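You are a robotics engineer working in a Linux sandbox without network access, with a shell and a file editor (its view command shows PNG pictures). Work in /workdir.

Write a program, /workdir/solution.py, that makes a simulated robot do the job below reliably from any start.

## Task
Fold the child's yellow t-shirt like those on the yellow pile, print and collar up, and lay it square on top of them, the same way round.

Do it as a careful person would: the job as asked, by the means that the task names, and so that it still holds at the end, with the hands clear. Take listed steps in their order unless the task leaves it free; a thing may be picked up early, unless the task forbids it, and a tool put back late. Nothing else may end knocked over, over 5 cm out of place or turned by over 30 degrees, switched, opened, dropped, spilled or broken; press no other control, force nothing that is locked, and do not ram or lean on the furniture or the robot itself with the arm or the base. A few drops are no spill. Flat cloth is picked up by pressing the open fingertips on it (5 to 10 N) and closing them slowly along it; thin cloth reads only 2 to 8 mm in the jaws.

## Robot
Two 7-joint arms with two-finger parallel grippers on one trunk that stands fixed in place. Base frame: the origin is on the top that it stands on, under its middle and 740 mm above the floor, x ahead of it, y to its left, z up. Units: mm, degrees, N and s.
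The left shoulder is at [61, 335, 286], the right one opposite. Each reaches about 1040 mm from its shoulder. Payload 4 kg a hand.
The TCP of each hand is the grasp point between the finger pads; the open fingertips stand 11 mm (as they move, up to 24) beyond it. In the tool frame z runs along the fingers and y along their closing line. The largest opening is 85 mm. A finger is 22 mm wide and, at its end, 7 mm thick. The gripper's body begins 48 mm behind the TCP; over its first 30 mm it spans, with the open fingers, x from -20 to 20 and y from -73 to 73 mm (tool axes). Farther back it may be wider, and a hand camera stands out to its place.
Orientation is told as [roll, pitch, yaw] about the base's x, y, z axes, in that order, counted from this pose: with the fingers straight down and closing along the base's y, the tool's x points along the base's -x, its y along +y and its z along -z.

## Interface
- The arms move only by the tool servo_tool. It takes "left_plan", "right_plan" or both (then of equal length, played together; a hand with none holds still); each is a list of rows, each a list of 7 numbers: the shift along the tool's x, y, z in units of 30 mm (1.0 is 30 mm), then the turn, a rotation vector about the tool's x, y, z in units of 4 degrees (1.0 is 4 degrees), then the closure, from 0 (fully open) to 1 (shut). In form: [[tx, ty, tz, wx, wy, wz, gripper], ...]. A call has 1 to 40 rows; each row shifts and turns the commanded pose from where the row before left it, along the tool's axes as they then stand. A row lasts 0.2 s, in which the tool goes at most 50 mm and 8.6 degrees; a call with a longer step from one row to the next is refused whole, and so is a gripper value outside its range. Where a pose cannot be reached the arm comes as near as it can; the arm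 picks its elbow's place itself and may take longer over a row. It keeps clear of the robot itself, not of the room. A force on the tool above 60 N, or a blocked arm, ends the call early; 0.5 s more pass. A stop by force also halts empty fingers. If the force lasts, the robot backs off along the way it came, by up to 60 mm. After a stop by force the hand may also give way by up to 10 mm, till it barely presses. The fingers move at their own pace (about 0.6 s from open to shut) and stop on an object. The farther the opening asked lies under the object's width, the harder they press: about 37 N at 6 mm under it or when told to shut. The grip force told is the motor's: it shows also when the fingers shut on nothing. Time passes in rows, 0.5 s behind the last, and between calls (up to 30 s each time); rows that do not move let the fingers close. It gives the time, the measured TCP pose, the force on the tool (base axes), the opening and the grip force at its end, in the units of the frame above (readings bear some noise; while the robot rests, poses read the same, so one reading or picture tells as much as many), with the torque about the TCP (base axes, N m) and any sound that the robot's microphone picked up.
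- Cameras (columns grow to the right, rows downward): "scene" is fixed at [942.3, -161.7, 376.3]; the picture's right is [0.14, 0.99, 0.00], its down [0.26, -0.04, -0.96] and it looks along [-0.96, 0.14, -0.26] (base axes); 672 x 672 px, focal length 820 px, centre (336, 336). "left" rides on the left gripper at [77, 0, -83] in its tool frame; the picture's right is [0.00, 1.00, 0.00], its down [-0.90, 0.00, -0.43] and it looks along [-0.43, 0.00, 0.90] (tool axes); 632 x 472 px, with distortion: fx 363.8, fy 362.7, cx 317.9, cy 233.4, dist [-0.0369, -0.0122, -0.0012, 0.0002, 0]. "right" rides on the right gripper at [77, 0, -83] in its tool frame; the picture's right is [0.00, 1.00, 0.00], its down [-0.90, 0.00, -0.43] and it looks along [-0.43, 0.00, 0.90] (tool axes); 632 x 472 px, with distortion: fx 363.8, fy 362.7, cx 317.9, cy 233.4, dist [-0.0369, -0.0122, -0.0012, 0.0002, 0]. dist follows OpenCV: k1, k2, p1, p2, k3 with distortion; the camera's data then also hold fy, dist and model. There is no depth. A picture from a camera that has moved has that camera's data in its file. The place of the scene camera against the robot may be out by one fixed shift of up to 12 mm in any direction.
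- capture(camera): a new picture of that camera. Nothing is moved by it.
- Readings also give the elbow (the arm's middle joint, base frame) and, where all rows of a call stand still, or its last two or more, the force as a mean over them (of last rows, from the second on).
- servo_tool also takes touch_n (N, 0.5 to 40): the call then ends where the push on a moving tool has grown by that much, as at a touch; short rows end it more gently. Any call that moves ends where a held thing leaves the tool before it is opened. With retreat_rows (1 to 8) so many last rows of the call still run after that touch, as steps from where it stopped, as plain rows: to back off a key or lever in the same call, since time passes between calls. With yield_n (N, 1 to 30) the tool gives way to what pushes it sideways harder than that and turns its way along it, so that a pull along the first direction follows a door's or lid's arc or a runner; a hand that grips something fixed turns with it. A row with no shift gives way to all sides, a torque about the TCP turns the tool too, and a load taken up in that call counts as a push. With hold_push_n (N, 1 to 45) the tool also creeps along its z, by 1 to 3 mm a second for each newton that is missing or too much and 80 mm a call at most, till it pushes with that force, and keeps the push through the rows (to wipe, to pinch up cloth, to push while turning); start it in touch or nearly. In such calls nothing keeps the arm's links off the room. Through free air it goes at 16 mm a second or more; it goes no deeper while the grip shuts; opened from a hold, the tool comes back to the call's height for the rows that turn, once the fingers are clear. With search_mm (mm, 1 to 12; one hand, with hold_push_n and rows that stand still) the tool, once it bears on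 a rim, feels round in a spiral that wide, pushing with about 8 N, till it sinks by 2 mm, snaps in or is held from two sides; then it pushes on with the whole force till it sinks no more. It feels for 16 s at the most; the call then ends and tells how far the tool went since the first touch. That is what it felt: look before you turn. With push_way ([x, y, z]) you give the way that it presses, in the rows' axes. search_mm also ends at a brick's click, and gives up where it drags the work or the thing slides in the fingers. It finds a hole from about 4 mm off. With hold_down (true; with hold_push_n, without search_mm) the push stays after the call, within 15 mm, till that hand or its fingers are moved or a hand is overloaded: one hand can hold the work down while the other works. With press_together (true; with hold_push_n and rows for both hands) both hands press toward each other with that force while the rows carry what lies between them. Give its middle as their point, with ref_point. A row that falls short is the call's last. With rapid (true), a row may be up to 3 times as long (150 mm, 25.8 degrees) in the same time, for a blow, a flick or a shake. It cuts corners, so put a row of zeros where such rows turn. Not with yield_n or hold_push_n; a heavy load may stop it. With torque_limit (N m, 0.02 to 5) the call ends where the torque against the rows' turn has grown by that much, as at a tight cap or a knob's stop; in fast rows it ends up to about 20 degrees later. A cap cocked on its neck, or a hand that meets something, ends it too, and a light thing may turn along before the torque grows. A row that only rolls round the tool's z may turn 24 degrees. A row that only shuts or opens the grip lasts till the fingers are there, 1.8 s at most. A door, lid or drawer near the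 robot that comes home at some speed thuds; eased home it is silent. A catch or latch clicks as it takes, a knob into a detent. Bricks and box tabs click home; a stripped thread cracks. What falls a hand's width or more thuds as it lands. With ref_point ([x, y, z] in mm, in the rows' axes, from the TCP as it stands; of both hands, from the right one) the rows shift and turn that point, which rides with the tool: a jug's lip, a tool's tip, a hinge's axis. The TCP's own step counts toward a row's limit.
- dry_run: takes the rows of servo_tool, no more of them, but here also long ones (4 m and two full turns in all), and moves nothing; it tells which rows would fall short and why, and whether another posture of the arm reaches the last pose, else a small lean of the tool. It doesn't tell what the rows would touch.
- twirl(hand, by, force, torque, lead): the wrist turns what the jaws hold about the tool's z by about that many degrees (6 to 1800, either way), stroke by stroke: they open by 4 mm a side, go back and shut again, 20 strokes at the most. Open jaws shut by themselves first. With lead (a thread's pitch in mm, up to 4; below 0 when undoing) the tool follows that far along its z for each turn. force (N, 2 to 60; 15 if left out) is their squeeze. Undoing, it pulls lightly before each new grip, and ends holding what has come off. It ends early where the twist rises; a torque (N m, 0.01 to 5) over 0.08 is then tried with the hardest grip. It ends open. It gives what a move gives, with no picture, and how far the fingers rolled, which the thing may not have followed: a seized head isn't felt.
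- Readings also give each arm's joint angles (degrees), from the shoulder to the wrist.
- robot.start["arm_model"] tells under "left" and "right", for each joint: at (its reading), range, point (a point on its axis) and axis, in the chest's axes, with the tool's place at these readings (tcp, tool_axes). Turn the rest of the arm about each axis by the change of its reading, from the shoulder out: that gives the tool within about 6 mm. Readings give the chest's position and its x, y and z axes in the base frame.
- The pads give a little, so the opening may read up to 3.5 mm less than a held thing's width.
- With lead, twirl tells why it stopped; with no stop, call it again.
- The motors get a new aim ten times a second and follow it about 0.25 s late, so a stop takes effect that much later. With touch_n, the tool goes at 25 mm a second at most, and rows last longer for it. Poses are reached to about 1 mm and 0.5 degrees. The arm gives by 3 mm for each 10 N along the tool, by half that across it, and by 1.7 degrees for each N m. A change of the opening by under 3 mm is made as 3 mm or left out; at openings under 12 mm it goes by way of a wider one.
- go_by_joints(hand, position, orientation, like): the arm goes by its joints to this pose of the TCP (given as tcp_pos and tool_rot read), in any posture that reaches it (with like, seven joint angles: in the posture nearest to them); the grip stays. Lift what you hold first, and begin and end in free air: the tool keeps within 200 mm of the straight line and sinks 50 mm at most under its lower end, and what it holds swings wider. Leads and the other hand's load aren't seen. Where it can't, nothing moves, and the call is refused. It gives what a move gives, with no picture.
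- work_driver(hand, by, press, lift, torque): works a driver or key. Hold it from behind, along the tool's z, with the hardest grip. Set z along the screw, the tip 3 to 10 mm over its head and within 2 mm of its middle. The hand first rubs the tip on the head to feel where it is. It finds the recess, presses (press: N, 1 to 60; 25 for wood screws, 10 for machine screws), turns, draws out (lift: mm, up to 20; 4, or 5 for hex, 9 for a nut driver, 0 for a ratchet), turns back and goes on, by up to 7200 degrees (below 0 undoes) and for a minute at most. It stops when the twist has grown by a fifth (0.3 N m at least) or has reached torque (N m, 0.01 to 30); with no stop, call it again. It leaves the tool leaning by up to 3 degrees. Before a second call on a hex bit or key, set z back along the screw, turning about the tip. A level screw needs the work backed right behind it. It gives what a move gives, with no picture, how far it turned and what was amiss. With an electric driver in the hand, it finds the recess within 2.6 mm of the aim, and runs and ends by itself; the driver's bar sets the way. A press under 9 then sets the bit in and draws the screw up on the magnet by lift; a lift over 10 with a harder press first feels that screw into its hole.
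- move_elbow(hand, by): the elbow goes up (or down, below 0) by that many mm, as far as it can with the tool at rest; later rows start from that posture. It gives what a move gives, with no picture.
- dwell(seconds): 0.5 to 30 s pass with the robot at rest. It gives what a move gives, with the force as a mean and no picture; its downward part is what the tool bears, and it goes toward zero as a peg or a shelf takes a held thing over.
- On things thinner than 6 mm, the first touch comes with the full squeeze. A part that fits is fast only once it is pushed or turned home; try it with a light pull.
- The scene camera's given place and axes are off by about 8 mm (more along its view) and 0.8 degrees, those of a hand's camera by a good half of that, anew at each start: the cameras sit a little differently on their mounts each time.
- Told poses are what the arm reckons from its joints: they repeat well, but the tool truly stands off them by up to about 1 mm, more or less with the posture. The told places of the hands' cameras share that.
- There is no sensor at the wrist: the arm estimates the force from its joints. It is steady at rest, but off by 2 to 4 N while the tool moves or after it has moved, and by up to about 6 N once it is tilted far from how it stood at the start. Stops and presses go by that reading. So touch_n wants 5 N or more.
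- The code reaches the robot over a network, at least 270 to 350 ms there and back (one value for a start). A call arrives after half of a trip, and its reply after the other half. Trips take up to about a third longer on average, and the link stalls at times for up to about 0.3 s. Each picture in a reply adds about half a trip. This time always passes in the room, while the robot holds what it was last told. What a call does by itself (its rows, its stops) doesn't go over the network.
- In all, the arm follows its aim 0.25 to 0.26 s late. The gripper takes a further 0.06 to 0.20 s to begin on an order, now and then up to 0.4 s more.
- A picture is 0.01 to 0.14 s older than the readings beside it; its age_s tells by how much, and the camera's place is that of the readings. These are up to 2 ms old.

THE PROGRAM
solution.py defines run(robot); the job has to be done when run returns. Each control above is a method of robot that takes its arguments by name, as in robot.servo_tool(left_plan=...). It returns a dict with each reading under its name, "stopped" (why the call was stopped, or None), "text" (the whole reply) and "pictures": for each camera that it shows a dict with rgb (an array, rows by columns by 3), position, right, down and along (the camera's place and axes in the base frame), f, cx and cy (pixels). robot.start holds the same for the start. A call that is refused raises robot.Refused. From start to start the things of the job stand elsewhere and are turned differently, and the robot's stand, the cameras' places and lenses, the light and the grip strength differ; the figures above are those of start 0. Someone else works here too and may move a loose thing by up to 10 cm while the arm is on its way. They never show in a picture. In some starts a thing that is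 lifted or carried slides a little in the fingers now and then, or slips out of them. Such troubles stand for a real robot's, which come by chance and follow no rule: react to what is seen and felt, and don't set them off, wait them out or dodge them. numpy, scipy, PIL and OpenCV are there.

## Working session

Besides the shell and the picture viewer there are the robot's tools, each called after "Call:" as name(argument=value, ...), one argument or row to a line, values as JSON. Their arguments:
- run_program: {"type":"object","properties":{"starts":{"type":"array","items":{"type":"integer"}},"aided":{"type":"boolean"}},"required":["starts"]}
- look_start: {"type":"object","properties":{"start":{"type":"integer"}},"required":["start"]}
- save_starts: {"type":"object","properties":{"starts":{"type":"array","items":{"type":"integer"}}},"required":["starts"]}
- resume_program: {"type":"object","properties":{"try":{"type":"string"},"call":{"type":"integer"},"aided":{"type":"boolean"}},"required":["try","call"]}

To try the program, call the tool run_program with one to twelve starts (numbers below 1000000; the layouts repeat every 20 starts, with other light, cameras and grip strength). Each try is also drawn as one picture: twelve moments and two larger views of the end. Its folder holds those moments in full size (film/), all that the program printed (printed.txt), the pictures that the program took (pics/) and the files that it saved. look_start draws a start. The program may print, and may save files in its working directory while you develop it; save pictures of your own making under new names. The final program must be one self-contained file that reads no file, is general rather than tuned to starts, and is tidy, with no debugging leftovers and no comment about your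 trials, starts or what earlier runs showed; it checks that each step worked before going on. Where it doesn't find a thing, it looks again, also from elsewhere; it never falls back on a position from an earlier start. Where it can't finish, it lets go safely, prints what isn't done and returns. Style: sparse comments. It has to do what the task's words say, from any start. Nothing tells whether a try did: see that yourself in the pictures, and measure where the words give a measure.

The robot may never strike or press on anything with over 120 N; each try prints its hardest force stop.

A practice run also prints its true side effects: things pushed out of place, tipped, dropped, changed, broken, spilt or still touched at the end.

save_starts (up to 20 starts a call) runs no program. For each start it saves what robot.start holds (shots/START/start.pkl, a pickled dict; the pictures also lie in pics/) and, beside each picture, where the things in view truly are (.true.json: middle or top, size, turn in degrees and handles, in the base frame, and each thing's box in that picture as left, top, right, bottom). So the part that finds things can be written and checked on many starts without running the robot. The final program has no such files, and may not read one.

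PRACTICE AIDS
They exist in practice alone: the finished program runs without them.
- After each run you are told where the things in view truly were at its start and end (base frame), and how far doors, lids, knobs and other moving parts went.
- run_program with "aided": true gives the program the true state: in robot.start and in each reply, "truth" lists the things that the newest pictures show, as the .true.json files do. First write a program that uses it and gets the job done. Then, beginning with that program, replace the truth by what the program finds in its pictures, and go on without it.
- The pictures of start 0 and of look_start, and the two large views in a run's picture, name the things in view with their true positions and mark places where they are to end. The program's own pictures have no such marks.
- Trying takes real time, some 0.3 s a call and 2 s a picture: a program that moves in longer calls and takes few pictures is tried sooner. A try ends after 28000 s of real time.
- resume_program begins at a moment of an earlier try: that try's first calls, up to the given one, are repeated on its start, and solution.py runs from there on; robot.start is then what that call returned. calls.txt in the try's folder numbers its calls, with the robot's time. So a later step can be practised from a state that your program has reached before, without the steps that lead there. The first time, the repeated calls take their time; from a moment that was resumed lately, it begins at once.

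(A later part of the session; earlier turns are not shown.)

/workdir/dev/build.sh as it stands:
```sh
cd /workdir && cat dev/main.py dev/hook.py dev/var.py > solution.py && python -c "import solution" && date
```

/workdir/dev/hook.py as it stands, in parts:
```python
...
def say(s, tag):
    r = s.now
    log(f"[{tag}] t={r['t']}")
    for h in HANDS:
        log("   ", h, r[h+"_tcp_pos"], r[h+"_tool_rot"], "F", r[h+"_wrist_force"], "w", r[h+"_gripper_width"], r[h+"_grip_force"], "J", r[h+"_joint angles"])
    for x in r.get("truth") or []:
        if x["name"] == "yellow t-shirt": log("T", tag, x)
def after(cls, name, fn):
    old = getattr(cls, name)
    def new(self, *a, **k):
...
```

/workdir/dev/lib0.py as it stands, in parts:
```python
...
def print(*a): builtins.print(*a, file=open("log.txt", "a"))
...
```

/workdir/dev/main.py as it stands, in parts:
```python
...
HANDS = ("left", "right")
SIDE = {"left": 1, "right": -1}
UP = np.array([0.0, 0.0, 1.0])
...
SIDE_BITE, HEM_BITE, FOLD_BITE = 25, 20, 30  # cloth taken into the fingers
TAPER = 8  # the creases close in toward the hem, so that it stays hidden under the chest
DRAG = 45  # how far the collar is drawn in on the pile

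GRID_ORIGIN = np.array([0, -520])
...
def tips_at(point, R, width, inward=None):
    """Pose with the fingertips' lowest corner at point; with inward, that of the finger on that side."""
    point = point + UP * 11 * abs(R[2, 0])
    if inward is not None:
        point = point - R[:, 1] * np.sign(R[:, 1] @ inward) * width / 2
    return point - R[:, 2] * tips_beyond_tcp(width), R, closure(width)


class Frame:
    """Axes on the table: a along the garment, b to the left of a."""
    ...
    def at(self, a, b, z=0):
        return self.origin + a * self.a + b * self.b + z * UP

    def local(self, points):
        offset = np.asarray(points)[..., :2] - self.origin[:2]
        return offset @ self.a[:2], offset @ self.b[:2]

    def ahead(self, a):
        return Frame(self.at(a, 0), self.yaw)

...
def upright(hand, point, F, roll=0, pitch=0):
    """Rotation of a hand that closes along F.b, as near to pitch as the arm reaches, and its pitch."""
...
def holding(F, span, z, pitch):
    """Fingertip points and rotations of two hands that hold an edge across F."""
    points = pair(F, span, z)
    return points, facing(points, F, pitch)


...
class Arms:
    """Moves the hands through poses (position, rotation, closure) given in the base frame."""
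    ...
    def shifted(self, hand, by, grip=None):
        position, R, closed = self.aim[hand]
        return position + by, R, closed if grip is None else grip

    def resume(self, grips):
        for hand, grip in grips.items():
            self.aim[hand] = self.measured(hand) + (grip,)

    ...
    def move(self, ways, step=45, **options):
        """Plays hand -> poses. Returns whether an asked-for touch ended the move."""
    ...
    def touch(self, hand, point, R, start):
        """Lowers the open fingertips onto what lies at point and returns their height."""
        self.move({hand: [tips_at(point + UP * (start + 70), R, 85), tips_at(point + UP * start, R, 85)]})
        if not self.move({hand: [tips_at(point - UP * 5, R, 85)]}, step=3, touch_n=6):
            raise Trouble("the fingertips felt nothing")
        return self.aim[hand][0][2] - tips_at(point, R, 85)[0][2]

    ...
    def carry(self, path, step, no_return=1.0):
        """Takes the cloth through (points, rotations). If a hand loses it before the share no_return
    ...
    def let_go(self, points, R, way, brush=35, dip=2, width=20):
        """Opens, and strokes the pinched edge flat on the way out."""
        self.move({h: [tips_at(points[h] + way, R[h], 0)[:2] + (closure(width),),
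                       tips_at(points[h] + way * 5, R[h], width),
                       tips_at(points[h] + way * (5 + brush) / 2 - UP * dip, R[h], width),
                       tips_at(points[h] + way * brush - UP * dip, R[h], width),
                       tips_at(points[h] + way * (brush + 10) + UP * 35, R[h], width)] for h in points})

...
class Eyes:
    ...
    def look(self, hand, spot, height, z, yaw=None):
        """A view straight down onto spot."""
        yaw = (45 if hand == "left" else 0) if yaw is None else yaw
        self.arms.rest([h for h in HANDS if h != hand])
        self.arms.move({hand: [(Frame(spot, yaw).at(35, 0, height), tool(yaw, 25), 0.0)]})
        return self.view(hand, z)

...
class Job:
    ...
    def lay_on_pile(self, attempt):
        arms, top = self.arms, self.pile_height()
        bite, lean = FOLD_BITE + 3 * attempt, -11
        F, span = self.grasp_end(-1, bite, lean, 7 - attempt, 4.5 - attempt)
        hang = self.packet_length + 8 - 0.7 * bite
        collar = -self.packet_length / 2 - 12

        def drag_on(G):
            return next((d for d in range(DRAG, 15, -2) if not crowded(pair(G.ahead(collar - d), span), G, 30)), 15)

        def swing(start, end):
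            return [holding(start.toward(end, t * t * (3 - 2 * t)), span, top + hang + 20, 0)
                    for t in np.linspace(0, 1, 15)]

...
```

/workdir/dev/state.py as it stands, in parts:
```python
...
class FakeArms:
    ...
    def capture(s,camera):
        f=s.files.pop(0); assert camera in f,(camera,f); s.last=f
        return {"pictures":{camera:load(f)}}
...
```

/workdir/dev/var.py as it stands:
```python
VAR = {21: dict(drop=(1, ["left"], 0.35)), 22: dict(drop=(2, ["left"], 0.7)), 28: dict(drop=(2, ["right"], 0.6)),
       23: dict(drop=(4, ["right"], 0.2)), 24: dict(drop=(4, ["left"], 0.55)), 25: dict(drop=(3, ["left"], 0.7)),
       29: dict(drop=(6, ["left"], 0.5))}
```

```bash
cd /workdir && grep -h TOUCH runs/015_*/log.txt runs/018_*/log.txt runs/014_*/log.txt | awk '{printf "%.1f ",$2}'; echo; cat > dev/lay.py <<'E'


STATE = {610013: {'G': (396.76, 359.47, -17.39), 'L': 199.89}, 986017: {'G': (363.9, 333.83, -4.75), 'L': 196.31},
         832017: {'G': (362.18, 332.8, -3.82), 'L': 201.15}, 599011: {'G': (350.87, 400.58, 2.36), 'L': 197.08}}
import os, re
def log(*a): print(*a)
def tell(arms, tag, G):
    out = []
    for x in arms.now.get("truth") or []:
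        if x["name"] == "yellow t-shirt":
            out.append("neck %s hem %s z%d" % (np.round([*G.local(x["neck"]), x["neck"][2]]).tolist(), [np.round([*G.local(c), c[2]]).tolist() for c in x["own_corners"][:2]], x["top_z"]))
        elif x["name"].startswith("folded") and x["centre"][2] > 20:
            out.append("top %s yaw %s tilt %s" % (np.round(G.local(x["centre"])).tolist(), x["yaw"], x["tilt"]))
    log(tag, *out, [arms.now[h + "_wrist_force"] for h in HANDS])
def run(robot):
    arms = Arms(robot)
    mid = np.mean([arms.aim[h][0] for h in HANDS], 0)
    S = STATE[CASE]
    G, L, span = Frame(S["G"][:2], S["G"][2]), S["L"], 67
    arms.resume({h: 1.0 for h in HANDS})
    hang, collar = L + 8 - 0.7 * 30, -L / 2 - 12
    pts, R = holding(G.ahead(collar - 45), span, 40 + hang + 20, 0)
    top = 40 + np.mean([arms.aim[h][0][2] - tips_at(pts[h], R[h], 0)[0][2] for h in HANDS])
    log("top", top)
    robot.capture(camera="right")
    path = lay_path(G, span, top, hang, collar)
    tell(arms, "before", G)
    n = len(path)
    for i in range(0, n, PIECE):
        arms.carry(path[i:i + PIECE], 25, no_return=-1)
        tell(arms, f"lay{i + PIECE}", G)
    arms.let_go(*path[-1], G.a, brush=30, dip=0, width=30)
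    tell(arms, "let go", G)
    arms.move({h: [arms.shifted(h, SIDE[h] * G.b * 50 + UP * 110 - G.a * 30)] for h in HANDS})
    tell(arms, "end", G)
    Eyes(arms).look("left", G.origin[:2], 290, 48)
E
cat > dev/layvar.py <<'E'
CASE, PIECE = 610013, 15
def lay_path(G, span, top, hang, collar):
    drag, path = 45, []
    for t in np.linspace(0, 1, 15):
        forward = 0.9 * t + 0.1 * np.sin(t * np.pi / 2)
        high = 0.9 * (1 - t) + 0.1 * np.cos(t * np.pi / 2)
        path.append(holding(G.ahead(collar + hang * forward - drag * (1 - t)), span,
                            top + hang * high + 16 * t - 0.7 * drag * (1 - t), 20 * t))
    return path
E
cat dev/main.py dev/lay.py dev/layvar.py > solution.py; python -c "import solution"
```

```text
11.0 38.3 10.6 37.4 10.6 38.5 9.6 38.5 4.1 9.8 36.8 11.5 31.6 4.7 10.6 38.0 4.6 10.6 32.1 10.8 32.3 10.3 39.8 10.3 38.8 4.4 10.5 34.4 
```

Call:
resume_program(
  try="021_start610013",
  call=75,
  aided=true,
)

```text
start 610013: the program ran to its end; ended at 204 s after 7 calls; force stops 0; side effects: none; picture: runs/022_start610013/film.png
truly, at the start (base frame, mm): yellow t-shirt middle [305.0, 10.0, 2.0], its own corners (two of the hem, then the upper outer ends) [[510.0, 161.0, 2.0], [510.0, -141.0, 3.0], [204.0, -220.0, 3.0], [204.0, 240.0, 3.0]], the middle of its top edge [125.0, 10.0, 2.0], 100% lying open; folded yellow t-shirt middle [395.0, 359.0, 30.0], turned 73.0 degrees; folded yellow t-shirt middle [399.0, 352.0, 10.0], turned 71.0 degrees
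truly, at the end (base frame, mm): yellow t-shirt middle [397.0, 361.0, 51.0], its own corners (two of the hem, then the upper outer ends) [[310.0, 347.0, 49.0], [338.0, 424.0, 49.0], [330.0, 355.0, 56.0], [366.0, 409.0, 56.0]], the middle of its top edge [309.0, 391.0, 30.0], 29% lying open; folded yellow t-shirt middle [411.0, 353.0, 30.0], turned 73.0 degrees; indigo packet middle [315.0, -510.0, 11.0], turned 98.0 degrees; brown mailer right inner wall middle [388.0, -623.0, 2.0], turned to 0.0 degrees (shut 90.0, open 0.0); brown mailer right wall top middle [388.0, -658.0, 2.0], turned to 0.0 degrees (shut 90.0, open 0.0); brown mailer right outer wall middle [388.0, -694.0, 2.0], turned to -0.0 degrees (shut 90.0, open 0.0); brown mailer right front ear middle [476.0, -705.0, 2.0], turned to -0.0 degrees (shut 90.0, open 0.0); brown mailer right back ear middle [300.0, -705.0, 2.0], turned to 0.0 degrees (shut 90.0, open 0.0)
truly, parts that move: brown mailer right inner wall turns from 90 (shut) to 0 (open) degrees: 0 at the start, 0 to 0 on the way, 0 at the end; brown mailer right wall top turns from 90 (shut) to 0 (open) degrees: 0 at the start, 0 to 0 on the way, 0 at the end; brown mailer right outer wall turns from 90 (shut) to 0 (open) degrees: -0 at the start, -0 to -0 on the way, -0 at the end; brown mailer right front ear turns from 90 (shut) to 0 (open) degrees: -0 at the start, -0 to -0 on the way, -0 at the end; brown mailer right back ear turns from 90 (shut) to 0 (open) degrees: 0 at the start, 0 to 0 on the way, 0 at the end
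top 31.788833666038357
before neck [-164.0, -3.0, 55.0] hem [[-145.0, -34.0, 84.0], [-145.0, 35.0, 83.0]] z262 top [-2.0, -1.0] yaw 73.0 tilt 0 [[-0.8, -1.9, 1.5], [-0.3, -0.4, -1.0]]
lay15 neck [-94.0, 6.0, 31.0] hem [[-79.0, -37.0, 50.0], [-76.0, 45.0, 49.0]] z70 top [16.0, -2.0] yaw 72.0 tilt 0 [[-3.0, 0.0, 1.0], [-2.8, 1.7, 1.3]]
let go neck [-93.0, 4.0, 30.0] hem [[-79.0, -38.0, 49.0], [-75.0, 44.0, 49.0]] z68 top [16.0, -2.0] yaw 73.0 tilt 0 [[-0.7, 0.4, 0.1], [-1.9, -0.8, -1.1]]
end neck [-93.0, 4.0, 30.0] hem [[-79.0, -38.0, 49.0], [-75.0, 44.0, 49.0]] z68 top [16.0, -2.0] yaw 73.0 tilt 0 [[-1.2, 2.0, 0.0], [-0.5, 0.7, 0.5]]
```

```bash
cd /workdir && sed -i 's/^CASE, PIECE = .*/CASE, PIECE = 610013, 2/' dev/layvar.py && cat dev/main.py dev/lay.py dev/layvar.py > solution.py
```

```text
(no output)
```

Call:
resume_program(
  try="021_start610013",
  call=75,
  aided=true,
)

```text
start 610013: the program ran to its end; ended at 209 s after 14 calls; force stops 0; side effects: none; picture: runs/023_start610013/film.png
truly, at the start (base frame, mm): yellow t-shirt middle [305.0, 10.0, 2.0], its own corners (two of the hem, then the upper outer ends) [[510.0, 161.0, 2.0], [510.0, -141.0, 3.0], [204.0, -220.0, 3.0], [204.0, 240.0, 3.0]], the middle of its top edge [125.0, 10.0, 2.0], 100% lying open; folded yellow t-shirt middle [395.0, 359.0, 30.0], turned 73.0 degrees; folded yellow t-shirt middle [399.0, 352.0, 10.0], turned 71.0 degrees
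truly, at the end (base frame, mm): yellow t-shirt middle [396.0, 362.0, 51.0], its own corners (two of the hem, then the upper outer ends) [[311.0, 349.0, 50.0], [339.0, 427.0, 50.0], [327.0, 360.0, 55.0], [365.0, 409.0, 55.0]], the middle of its top edge [308.0, 393.0, 30.0], 29% lying open; folded yellow t-shirt middle [404.0, 355.0, 30.0], turned 73.0 degrees; indigo packet middle [315.0, -510.0, 11.0], turned 98.0 degrees; brown mailer right inner wall middle [388.0, -623.0, 2.0], turned to 0.0 degrees (shut 90.0, open 0.0); brown mailer right wall top middle [388.0, -658.0, 2.0], turned to 0.0 degrees (shut 90.0, open 0.0); brown mailer right outer wall middle [388.0, -694.0, 2.0], turned to -0.0 degrees (shut 90.0, open 0.0); brown mailer right front ear middle [476.0, -705.0, 2.0], turned to -0.0 degrees (shut 90.0, open 0.0); brown mailer right back ear middle [300.0, -705.0, 2.0], turned to 0.0 degrees (shut 90.0, open 0.0)
truly, parts that move: brown mailer right inner wall turns from 90 (shut) to 0 (open) degrees: 0 at the start, 0 to 0 on the way, 0 at the end; brown mailer right wall top turns from 90 (shut) to 0 (open) degrees: 0 at the start, 0 to 0 on the way, 0 at the end; brown mailer right outer wall turns from 90 (shut) to 0 (open) degrees: -0 at the start, -0 to -0 on the way, -0 at the end; brown mailer right front ear turns from 90 (shut) to 0 (open) degrees: -0 at the start, -0 to -0 on the way, -0 at the end; brown mailer right back ear turns from 90 (shut) to 0 (open) degrees: 0 at the start, 0 to 0 on the way, 0 at the end
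top 31.788833666038357
before neck [-164.0, -3.0, 55.0] hem [[-145.0, -34.0, 84.0], [-145.0, 35.0, 83.0]] z262 [[-0.8, -1.9, 1.5], [-0.3, -0.4, -1.0]]
lay2 neck [-159.0, 0.0, 3.0] hem [[-131.0, -33.0, 22.0], [-144.0, 40.0, 24.0]] z200 top [-2.0, -1.0] yaw 73.0 tilt 0 [[-0.4, 0.4, -0.4], [-2.0, -0.2, -0.5]]
lay4 neck [-152.0, 0.0, 4.0] hem [[-110.0, -35.0, 3.0], [-122.0, 46.0, 8.0]] z181 top [-2.0, -1.0] yaw 73.0 tilt 0 [[-1.7, 0.3, 0.3], [0.0, 0.0, -0.1]]
lay6 neck [-150.0, 1.0, 4.0] hem [[-111.0, -36.0, 1.0], [-118.0, 44.0, 3.0]] z163 top [-2.0, -1.0] yaw 73.0 tilt 0 [[-2.2, 0.6, 2.6], [-1.2, -0.7, -1.1]]
lay8 neck [-149.0, 1.0, 5.0] hem [[-111.0, -36.0, 1.0], [-120.0, 45.0, 4.0]] z143 top [-1.0, -1.0] yaw 73.0 tilt 0 [[-1.4, -0.2, 1.1], [-1.0, 0.0, -1.3]]
lay10 neck [-141.0, 3.0, 7.0] hem [[-116.0, -36.0, 13.0], [-122.0, 44.0, 17.0]] z123 top [-1.0, -1.0] yaw 73.0 tilt 0 [[-2.3, 0.4, 0.6], [-3.1, -0.1, -1.0]]
lay12 neck [-118.0, 7.0, 12.0] hem [[-109.0, -37.0, 36.0], [-106.0, 44.0, 35.0]] z101 top [8.0, -2.0] yaw 73.0 tilt 0 [[-2.1, -0.2, -0.5], [0.1, -0.1, 0.2]]
lay14 neck [-103.0, 6.0, 28.0] hem [[-89.0, -37.0, 49.0], [-87.0, 47.0, 49.0]] z80 top [8.0, -2.0] yaw 73.0 tilt 0 [[-2.2, -0.4, 0.1], [-2.3, -0.7, 0.3]]
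lay16 neck [-95.0, 6.0, 32.0] hem [[-79.0, -36.0, 50.0], [-75.0, 47.0, 50.0]] z70 top [8.0, -2.0] yaw 73.0 tilt 0 [[-1.7, 0.6, 1.3], [-2.5, -0.4, 1.9]]
let go neck [-95.0, 5.0, 30.0] hem [[-79.0, -36.0, 50.0], [-75.0, 47.0, 50.0]] z68 top [8.0, -2.0] yaw 73.0 tilt 0 [[-0.7, 1.9, -0.9], [-1.7, -0.3, 0.1]]
end neck [-95.0, 5.0, 30.0] hem [[-79.0, -36.0, 50.0], [-75.0, 47.0, 50.0]] z68 top [8.0, -2.0] yaw 73.0 tilt 0 [[-1.8, 1.5, -0.5], [-0.7, -0.2, 0.9]]
```

```bash
cd /workdir && cat > dev/tch.py <<'E'


def run(robot):
    arms = Arms(robot)
    F = Frame((396.76, 359.47), -17.39).ahead(99.5)
    point = F.at(-0.35 * 199, 0)
    R = upright("left", point + UP * 35, F)[0]
    for start in (75, 74, 73, 72, 71, 70, 60, 59):
        top = arms.touch("left", point, R, start)
        f = arms.now["left_wrist_force"]; text = arms.now["stopped"]
        r = robot.dwell(seconds=0.5)
        print(start, round(top, 1), f, text[:150], "|", r["left_wrist_force"], round(r["left_tcp_pos"][2] - arms.now["left_tcp_pos"][2], 1))
E
cat dev/main.py dev/tch.py > solution.py; sed -n 60,69p runs/021_start610013/calls.txt
```

```text
60 143.5 s go_by_joints
61 146.9 s servo_tool
62 147.2 s capture
63 152.1 s go_by_joints
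64 153.8 s servo_tool
65 154.1 s capture
66 157.6 s servo_tool
67 161.9 s servo_tool
68 163.3 s servo_tool
69 165.6 s go_by_joints
```

Call:
resume_program(
  try="021_start610013",
  call=64,
)

```text
start 610013: the program ran to its end; ended at 208 s after 24 calls; force stops 0; side effects: none; picture: runs/024_start610013/film.png
truly, at the start (base frame, mm): yellow t-shirt middle [305.0, 10.0, 2.0], its own corners (two of the hem, then the upper outer ends) [[510.0, 161.0, 2.0], [510.0, -141.0, 3.0], [204.0, -220.0, 3.0], [204.0, 240.0, 3.0]], the middle of its top edge [125.0, 10.0, 2.0], 100% lying open; folded yellow t-shirt middle [395.0, 359.0, 30.0], turned 73.0 degrees; folded yellow t-shirt middle [399.0, 352.0, 10.0], turned 71.0 degrees
truly, at the end (base frame, mm): yellow t-shirt middle [433.0, -1.0, 11.0], its own corners (two of the hem, then the upper outer ends) [[521.0, -16.0, 4.0], [519.0, 33.0, 6.0], [462.0, -47.0, 5.0], [462.0, 46.0, 10.0]], the middle of its top edge [533.0, -1.0, 2.0], 28% lying open; folded yellow t-shirt middle [396.0, 359.0, 29.0], turned 73.0 degrees; folded yellow t-shirt middle [400.0, 352.0, 10.0], turned 71.0 degrees; indigo packet middle [315.0, -510.0, 11.0], turned 98.0 degrees; brown mailer right inner wall middle [388.0, -623.0, 2.0], turned to 0.0 degrees (shut 90.0, open 0.0); brown mailer right wall top middle [388.0, -658.0, 2.0], turned to 0.0 degrees (shut 90.0, open 0.0); brown mailer right outer wall middle [388.0, -694.0, 2.0], turned to -0.0 degrees (shut 90.0, open 0.0); brown mailer right front ear middle [476.0, -705.0, 2.0], turned to -0.0 degrees (shut 90.0, open 0.0); brown mailer right back ear middle [300.0, -705.0, 2.0], turned to 0.0 degrees (shut 90.0, open 0.0)
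truly, parts that move: brown mailer right inner wall turns from 90 (shut) to 0 (open) degrees: 0 at the start, 0 to 0 on the way, 0 at the end; brown mailer right wall top turns from 90 (shut) to 0 (open) degrees: 0 at the start, 0 to 0 on the way, 0 at the end; brown mailer right outer wall turns from 90 (shut) to 0 (open) degrees: -0 at the start, -0 to -0 on the way, -0 at the end; brown mailer right front ear turns from 90 (shut) to 0 (open) degrees: -0 at the start, -0 to -0 on the way, -0 at the end; brown mailer right back ear turns from 90 (shut) to 0 (open) degrees: 0 at the start, 0 to 0 on the way, 0 at the end
75 36.9 [0.2, 1.2, 0.9] stopped in row 15 (left hand): the force on the tool changed by as much as was asked; the commanded pose now lies on the row's line, as far along as t | [0.1, 1.3, 1.2] 0.0
74 38.6 [-1.7, 1.1, -0.2] stopped in row 14 (left hand): the force on the tool changed by as much as was asked; the commanded pose now lies on the row's line, as far along as t | [-1.6, 1.4, 1.0] 0.2
73 38.2 [0.9, 0.2, 0.5] stopped in row 14 (left hand): the force on the tool changed by as much as was asked; the commanded pose now lies on the row's line, as far along as t | [0.9, 0.5, 2.1] 0.3
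72 33.0 [-0.4, -0.5, 2.5] stopped in row 15 (left hand): the force on the tool changed by as much as was asked; the commanded pose now lies on the row's line, as far along as t | [-0.4, -0.5, 2.6] 0.0
71 38.7 [0.8, -0.9, 1.9] stopped in row 13 (left hand): the force on the tool changed by as much as was asked; the commanded pose now lies on the row's line, as far along as t | [0.9, -0.8, 1.8] 0.3
70 34.9 [-0.4, -0.9, 2.6] stopped in row 15 (left hand): the force on the tool changed by as much as was asked; the commanded pose now lies on the row's line, as far along as t | [-0.6, -1.2, 2.0] 0.1
60 30.9 [0.8, -0.2, 4.1] stopped in row 13 (left hand): the force on the tool changed by as much as was asked; the commanded pose now lies on the row's line, as far along as t | [1.4, -1.5, 4.3] -0.3
59 39.0 [-0.3, 0.0, 1.1] stopped in row 8 (left hand): the force on the tool changed by as much as was asked; the commanded pose now lies on the row's line, as far along as th | [0.2, 0.0, 1.0] -0.1
```

```bash
cd /workdir && cat > dev/layvar.py <<'E'
CASE, PIECE = 610013, 15
D, SINK = 35, 25
def lay_path(G, span, top, hang, collar):
    drag, path = D, []
    for t in np.linspace(0, 1, 15):
        forward = 0.9 * t + 0.1 * np.sin(t * np.pi / 2)
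        high = 0.9 * (1 - t) + 0.1 * np.cos(t * np.pi / 2)
        path.append(holding(G.ahead(collar + hang * forward - drag * (1 - t)), span,
                            top + hang * high + 16 * t - SINK * (1 - t) ** 3, 20 * t))
    return path
E
cat dev/main.py dev/lay.py dev/layvar.py > solution.py
```

```text
(no output)
```

Call:
resume_program(
  try="021_start610013",
  call=75,
  aided=true,
)

```text
start 610013: the program ran to its end; ended at 202 s after 7 calls; force stops 0; side effects: none; picture: runs/025_start610013/film.png
truly, at the start (base frame, mm): yellow t-shirt middle [305.0, 10.0, 2.0], its own corners (two of the hem, then the upper outer ends) [[510.0, 161.0, 2.0], [510.0, -141.0, 3.0], [204.0, -220.0, 3.0], [204.0, 240.0, 3.0]], the middle of its top edge [125.0, 10.0, 2.0], 100% lying open; folded yellow t-shirt middle [395.0, 359.0, 30.0], turned 73.0 degrees; folded yellow t-shirt middle [399.0, 352.0, 10.0], turned 71.0 degrees
truly, at the end (base frame, mm): yellow t-shirt middle [397.0, 361.0, 51.0], its own corners (two of the hem, then the upper outer ends) [[310.0, 350.0, 48.0], [338.0, 422.0, 49.0], [331.0, 351.0, 56.0], [369.0, 411.0, 56.0]], the middle of its top edge [298.0, 395.0, 39.0], 30% lying open; indigo packet middle [315.0, -510.0, 11.0], turned 98.0 degrees; brown mailer right inner wall middle [388.0, -623.0, 2.0], turned to 0.0 degrees (shut 90.0, open 0.0); brown mailer right wall top middle [388.0, -658.0, 2.0], turned to 0.0 degrees (shut 90.0, open 0.0); brown mailer right outer wall middle [388.0, -694.0, 2.0], turned to -0.0 degrees (shut 90.0, open 0.0); brown mailer right front ear middle [476.0, -705.0, 2.0], turned to -0.0 degrees (shut 90.0, open 0.0); brown mailer right back ear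 middle [300.0, -705.0, 2.0], turned to 0.0 degrees (shut 90.0, open 0.0)
truly, parts that move: brown mailer right inner wall turns from 90 (shut) to 0 (open) degrees: 0 at the start, 0 to 0 on the way, 0 at the end; brown mailer right wall top turns from 90 (shut) to 0 (open) degrees: 0 at the start, 0 to 0 on the way, 0 at the end; brown mailer right outer wall turns from 90 (shut) to 0 (open) degrees: -0 at the start, -0 to -0 on the way, -0 at the end; brown mailer right front ear turns from 90 (shut) to 0 (open) degrees: -0 at the start, -0 to -0 on the way, -0 at the end; brown mailer right back ear turns from 90 (shut) to 0 (open) degrees: 0 at the start, 0 to 0 on the way, 0 at the end
top 31.788833666038357
before neck [-164.0, -3.0, 55.0] hem [[-145.0, -34.0, 84.0], [-145.0, 35.0, 83.0]] z262 [[-0.8, -1.9, 1.5], [-0.3, -0.4, -1.0]]
lay15 neck [-104.0, 5.0, 39.0] hem [[-79.0, -35.0, 48.0], [-74.0, 42.0, 49.0]] z70 top [-1.0, -1.0] yaw 73.0 tilt 0 [[-3.4, 0.9, 1.9], [-1.6, 0.4, 2.0]]
let go neck [-105.0, 4.0, 39.0] hem [[-80.0, -35.0, 48.0], [-75.0, 42.0, 49.0]] z68 top [-1.0, -1.0] yaw 73.0 tilt 0 [[-2.6, -0.1, 0.2], [-1.1, -0.3, -3.5]]
end neck [-105.0, 4.0, 39.0] hem [[-80.0, -35.0, 48.0], [-75.0, 42.0, 49.0]] z68 top [-1.0, -1.0] yaw 73.0 tilt 0 [[-2.6, 0.0, -0.5], [-0.6, 0.2, -0.8]]
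```

```bash
cd /workdir && python dev/ends.py v/a.jpg 3 1.5 runs/022_* runs/023_* runs/025_*
```

```text
(no output)
```

View /workdir/v/a.jpg

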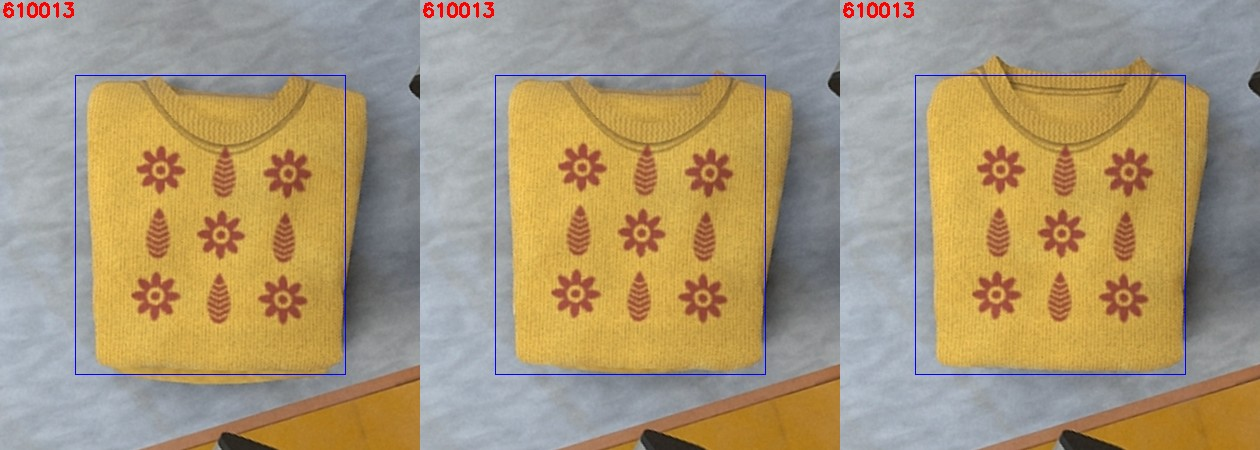

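```bash
cd /workdir && python - <<'E'
s=open('dev/main.py').read()
s=s.replace('''TAPER = 8  #''','''TAPER = 10  #''')
s=s.replace('''DRAG = 45  # how far the collar is drawn in on the pile
''','''DRAG = 35  # how far the collar is drawn in on the pile
DIP = 25  # how far the collar first hangs below the pile's top, whose edge then sweeps the hem back
''')
s=s.replace('''top + hang * high + 16 * t - 0.7 * drag * (1 - t), 20 * t))''','''top + hang * high + 16 * t - DIP * (1 - t) ** 3, 20 * t))''')
s=s.replace('''collar = -self.packet_length / 2 - 12''','''collar = -self.packet_length / 2 - 11''')
open('dev/main.py','w').write(s)
h=open('dev/hook.py').read()
h=h.replace('''        if x["name"] == "yellow t-shirt": log("T", tag, x)
''','''        if x["name"] == "yellow t-shirt": log("T", tag, x)
        if x["name"] == "folded yellow t-shirt" and x["centre"][2] > 20: log("P", tag, x)
''')
open('dev/hook.py','w').write(h)
E
echo 'VAR = {}' > dev/var.py; diff dev/main.py dev/main_v6.py; sh dev/build.sh
```

```text
27,29c27,28
< TAPER = 10  # the creases close in toward the hem, so that it stays hidden under the chest
< DRAG = 35  # how far the collar is drawn in on the pile
< DIP = 25  # how far the collar first hangs below the pile's top, whose edge then sweeps the hem back
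---
> TAPER = 8  # the creases close in toward the hem, so that it stays hidden under the chest
> DRAG = 45  # how far the collar is drawn in on the pile
740c739
<         collar = -self.packet_length / 2 - 11
---
>         collar = -self.packet_length / 2 - 12
765c764
<                                 top + hang * high + 16 * t - DIP * (1 - t) ** 3, 20 * t))
---
>                                 top + hang * high + 16 * t - 0.7 * drag * (1 - t), 20 * t))
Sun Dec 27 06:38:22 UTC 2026
```

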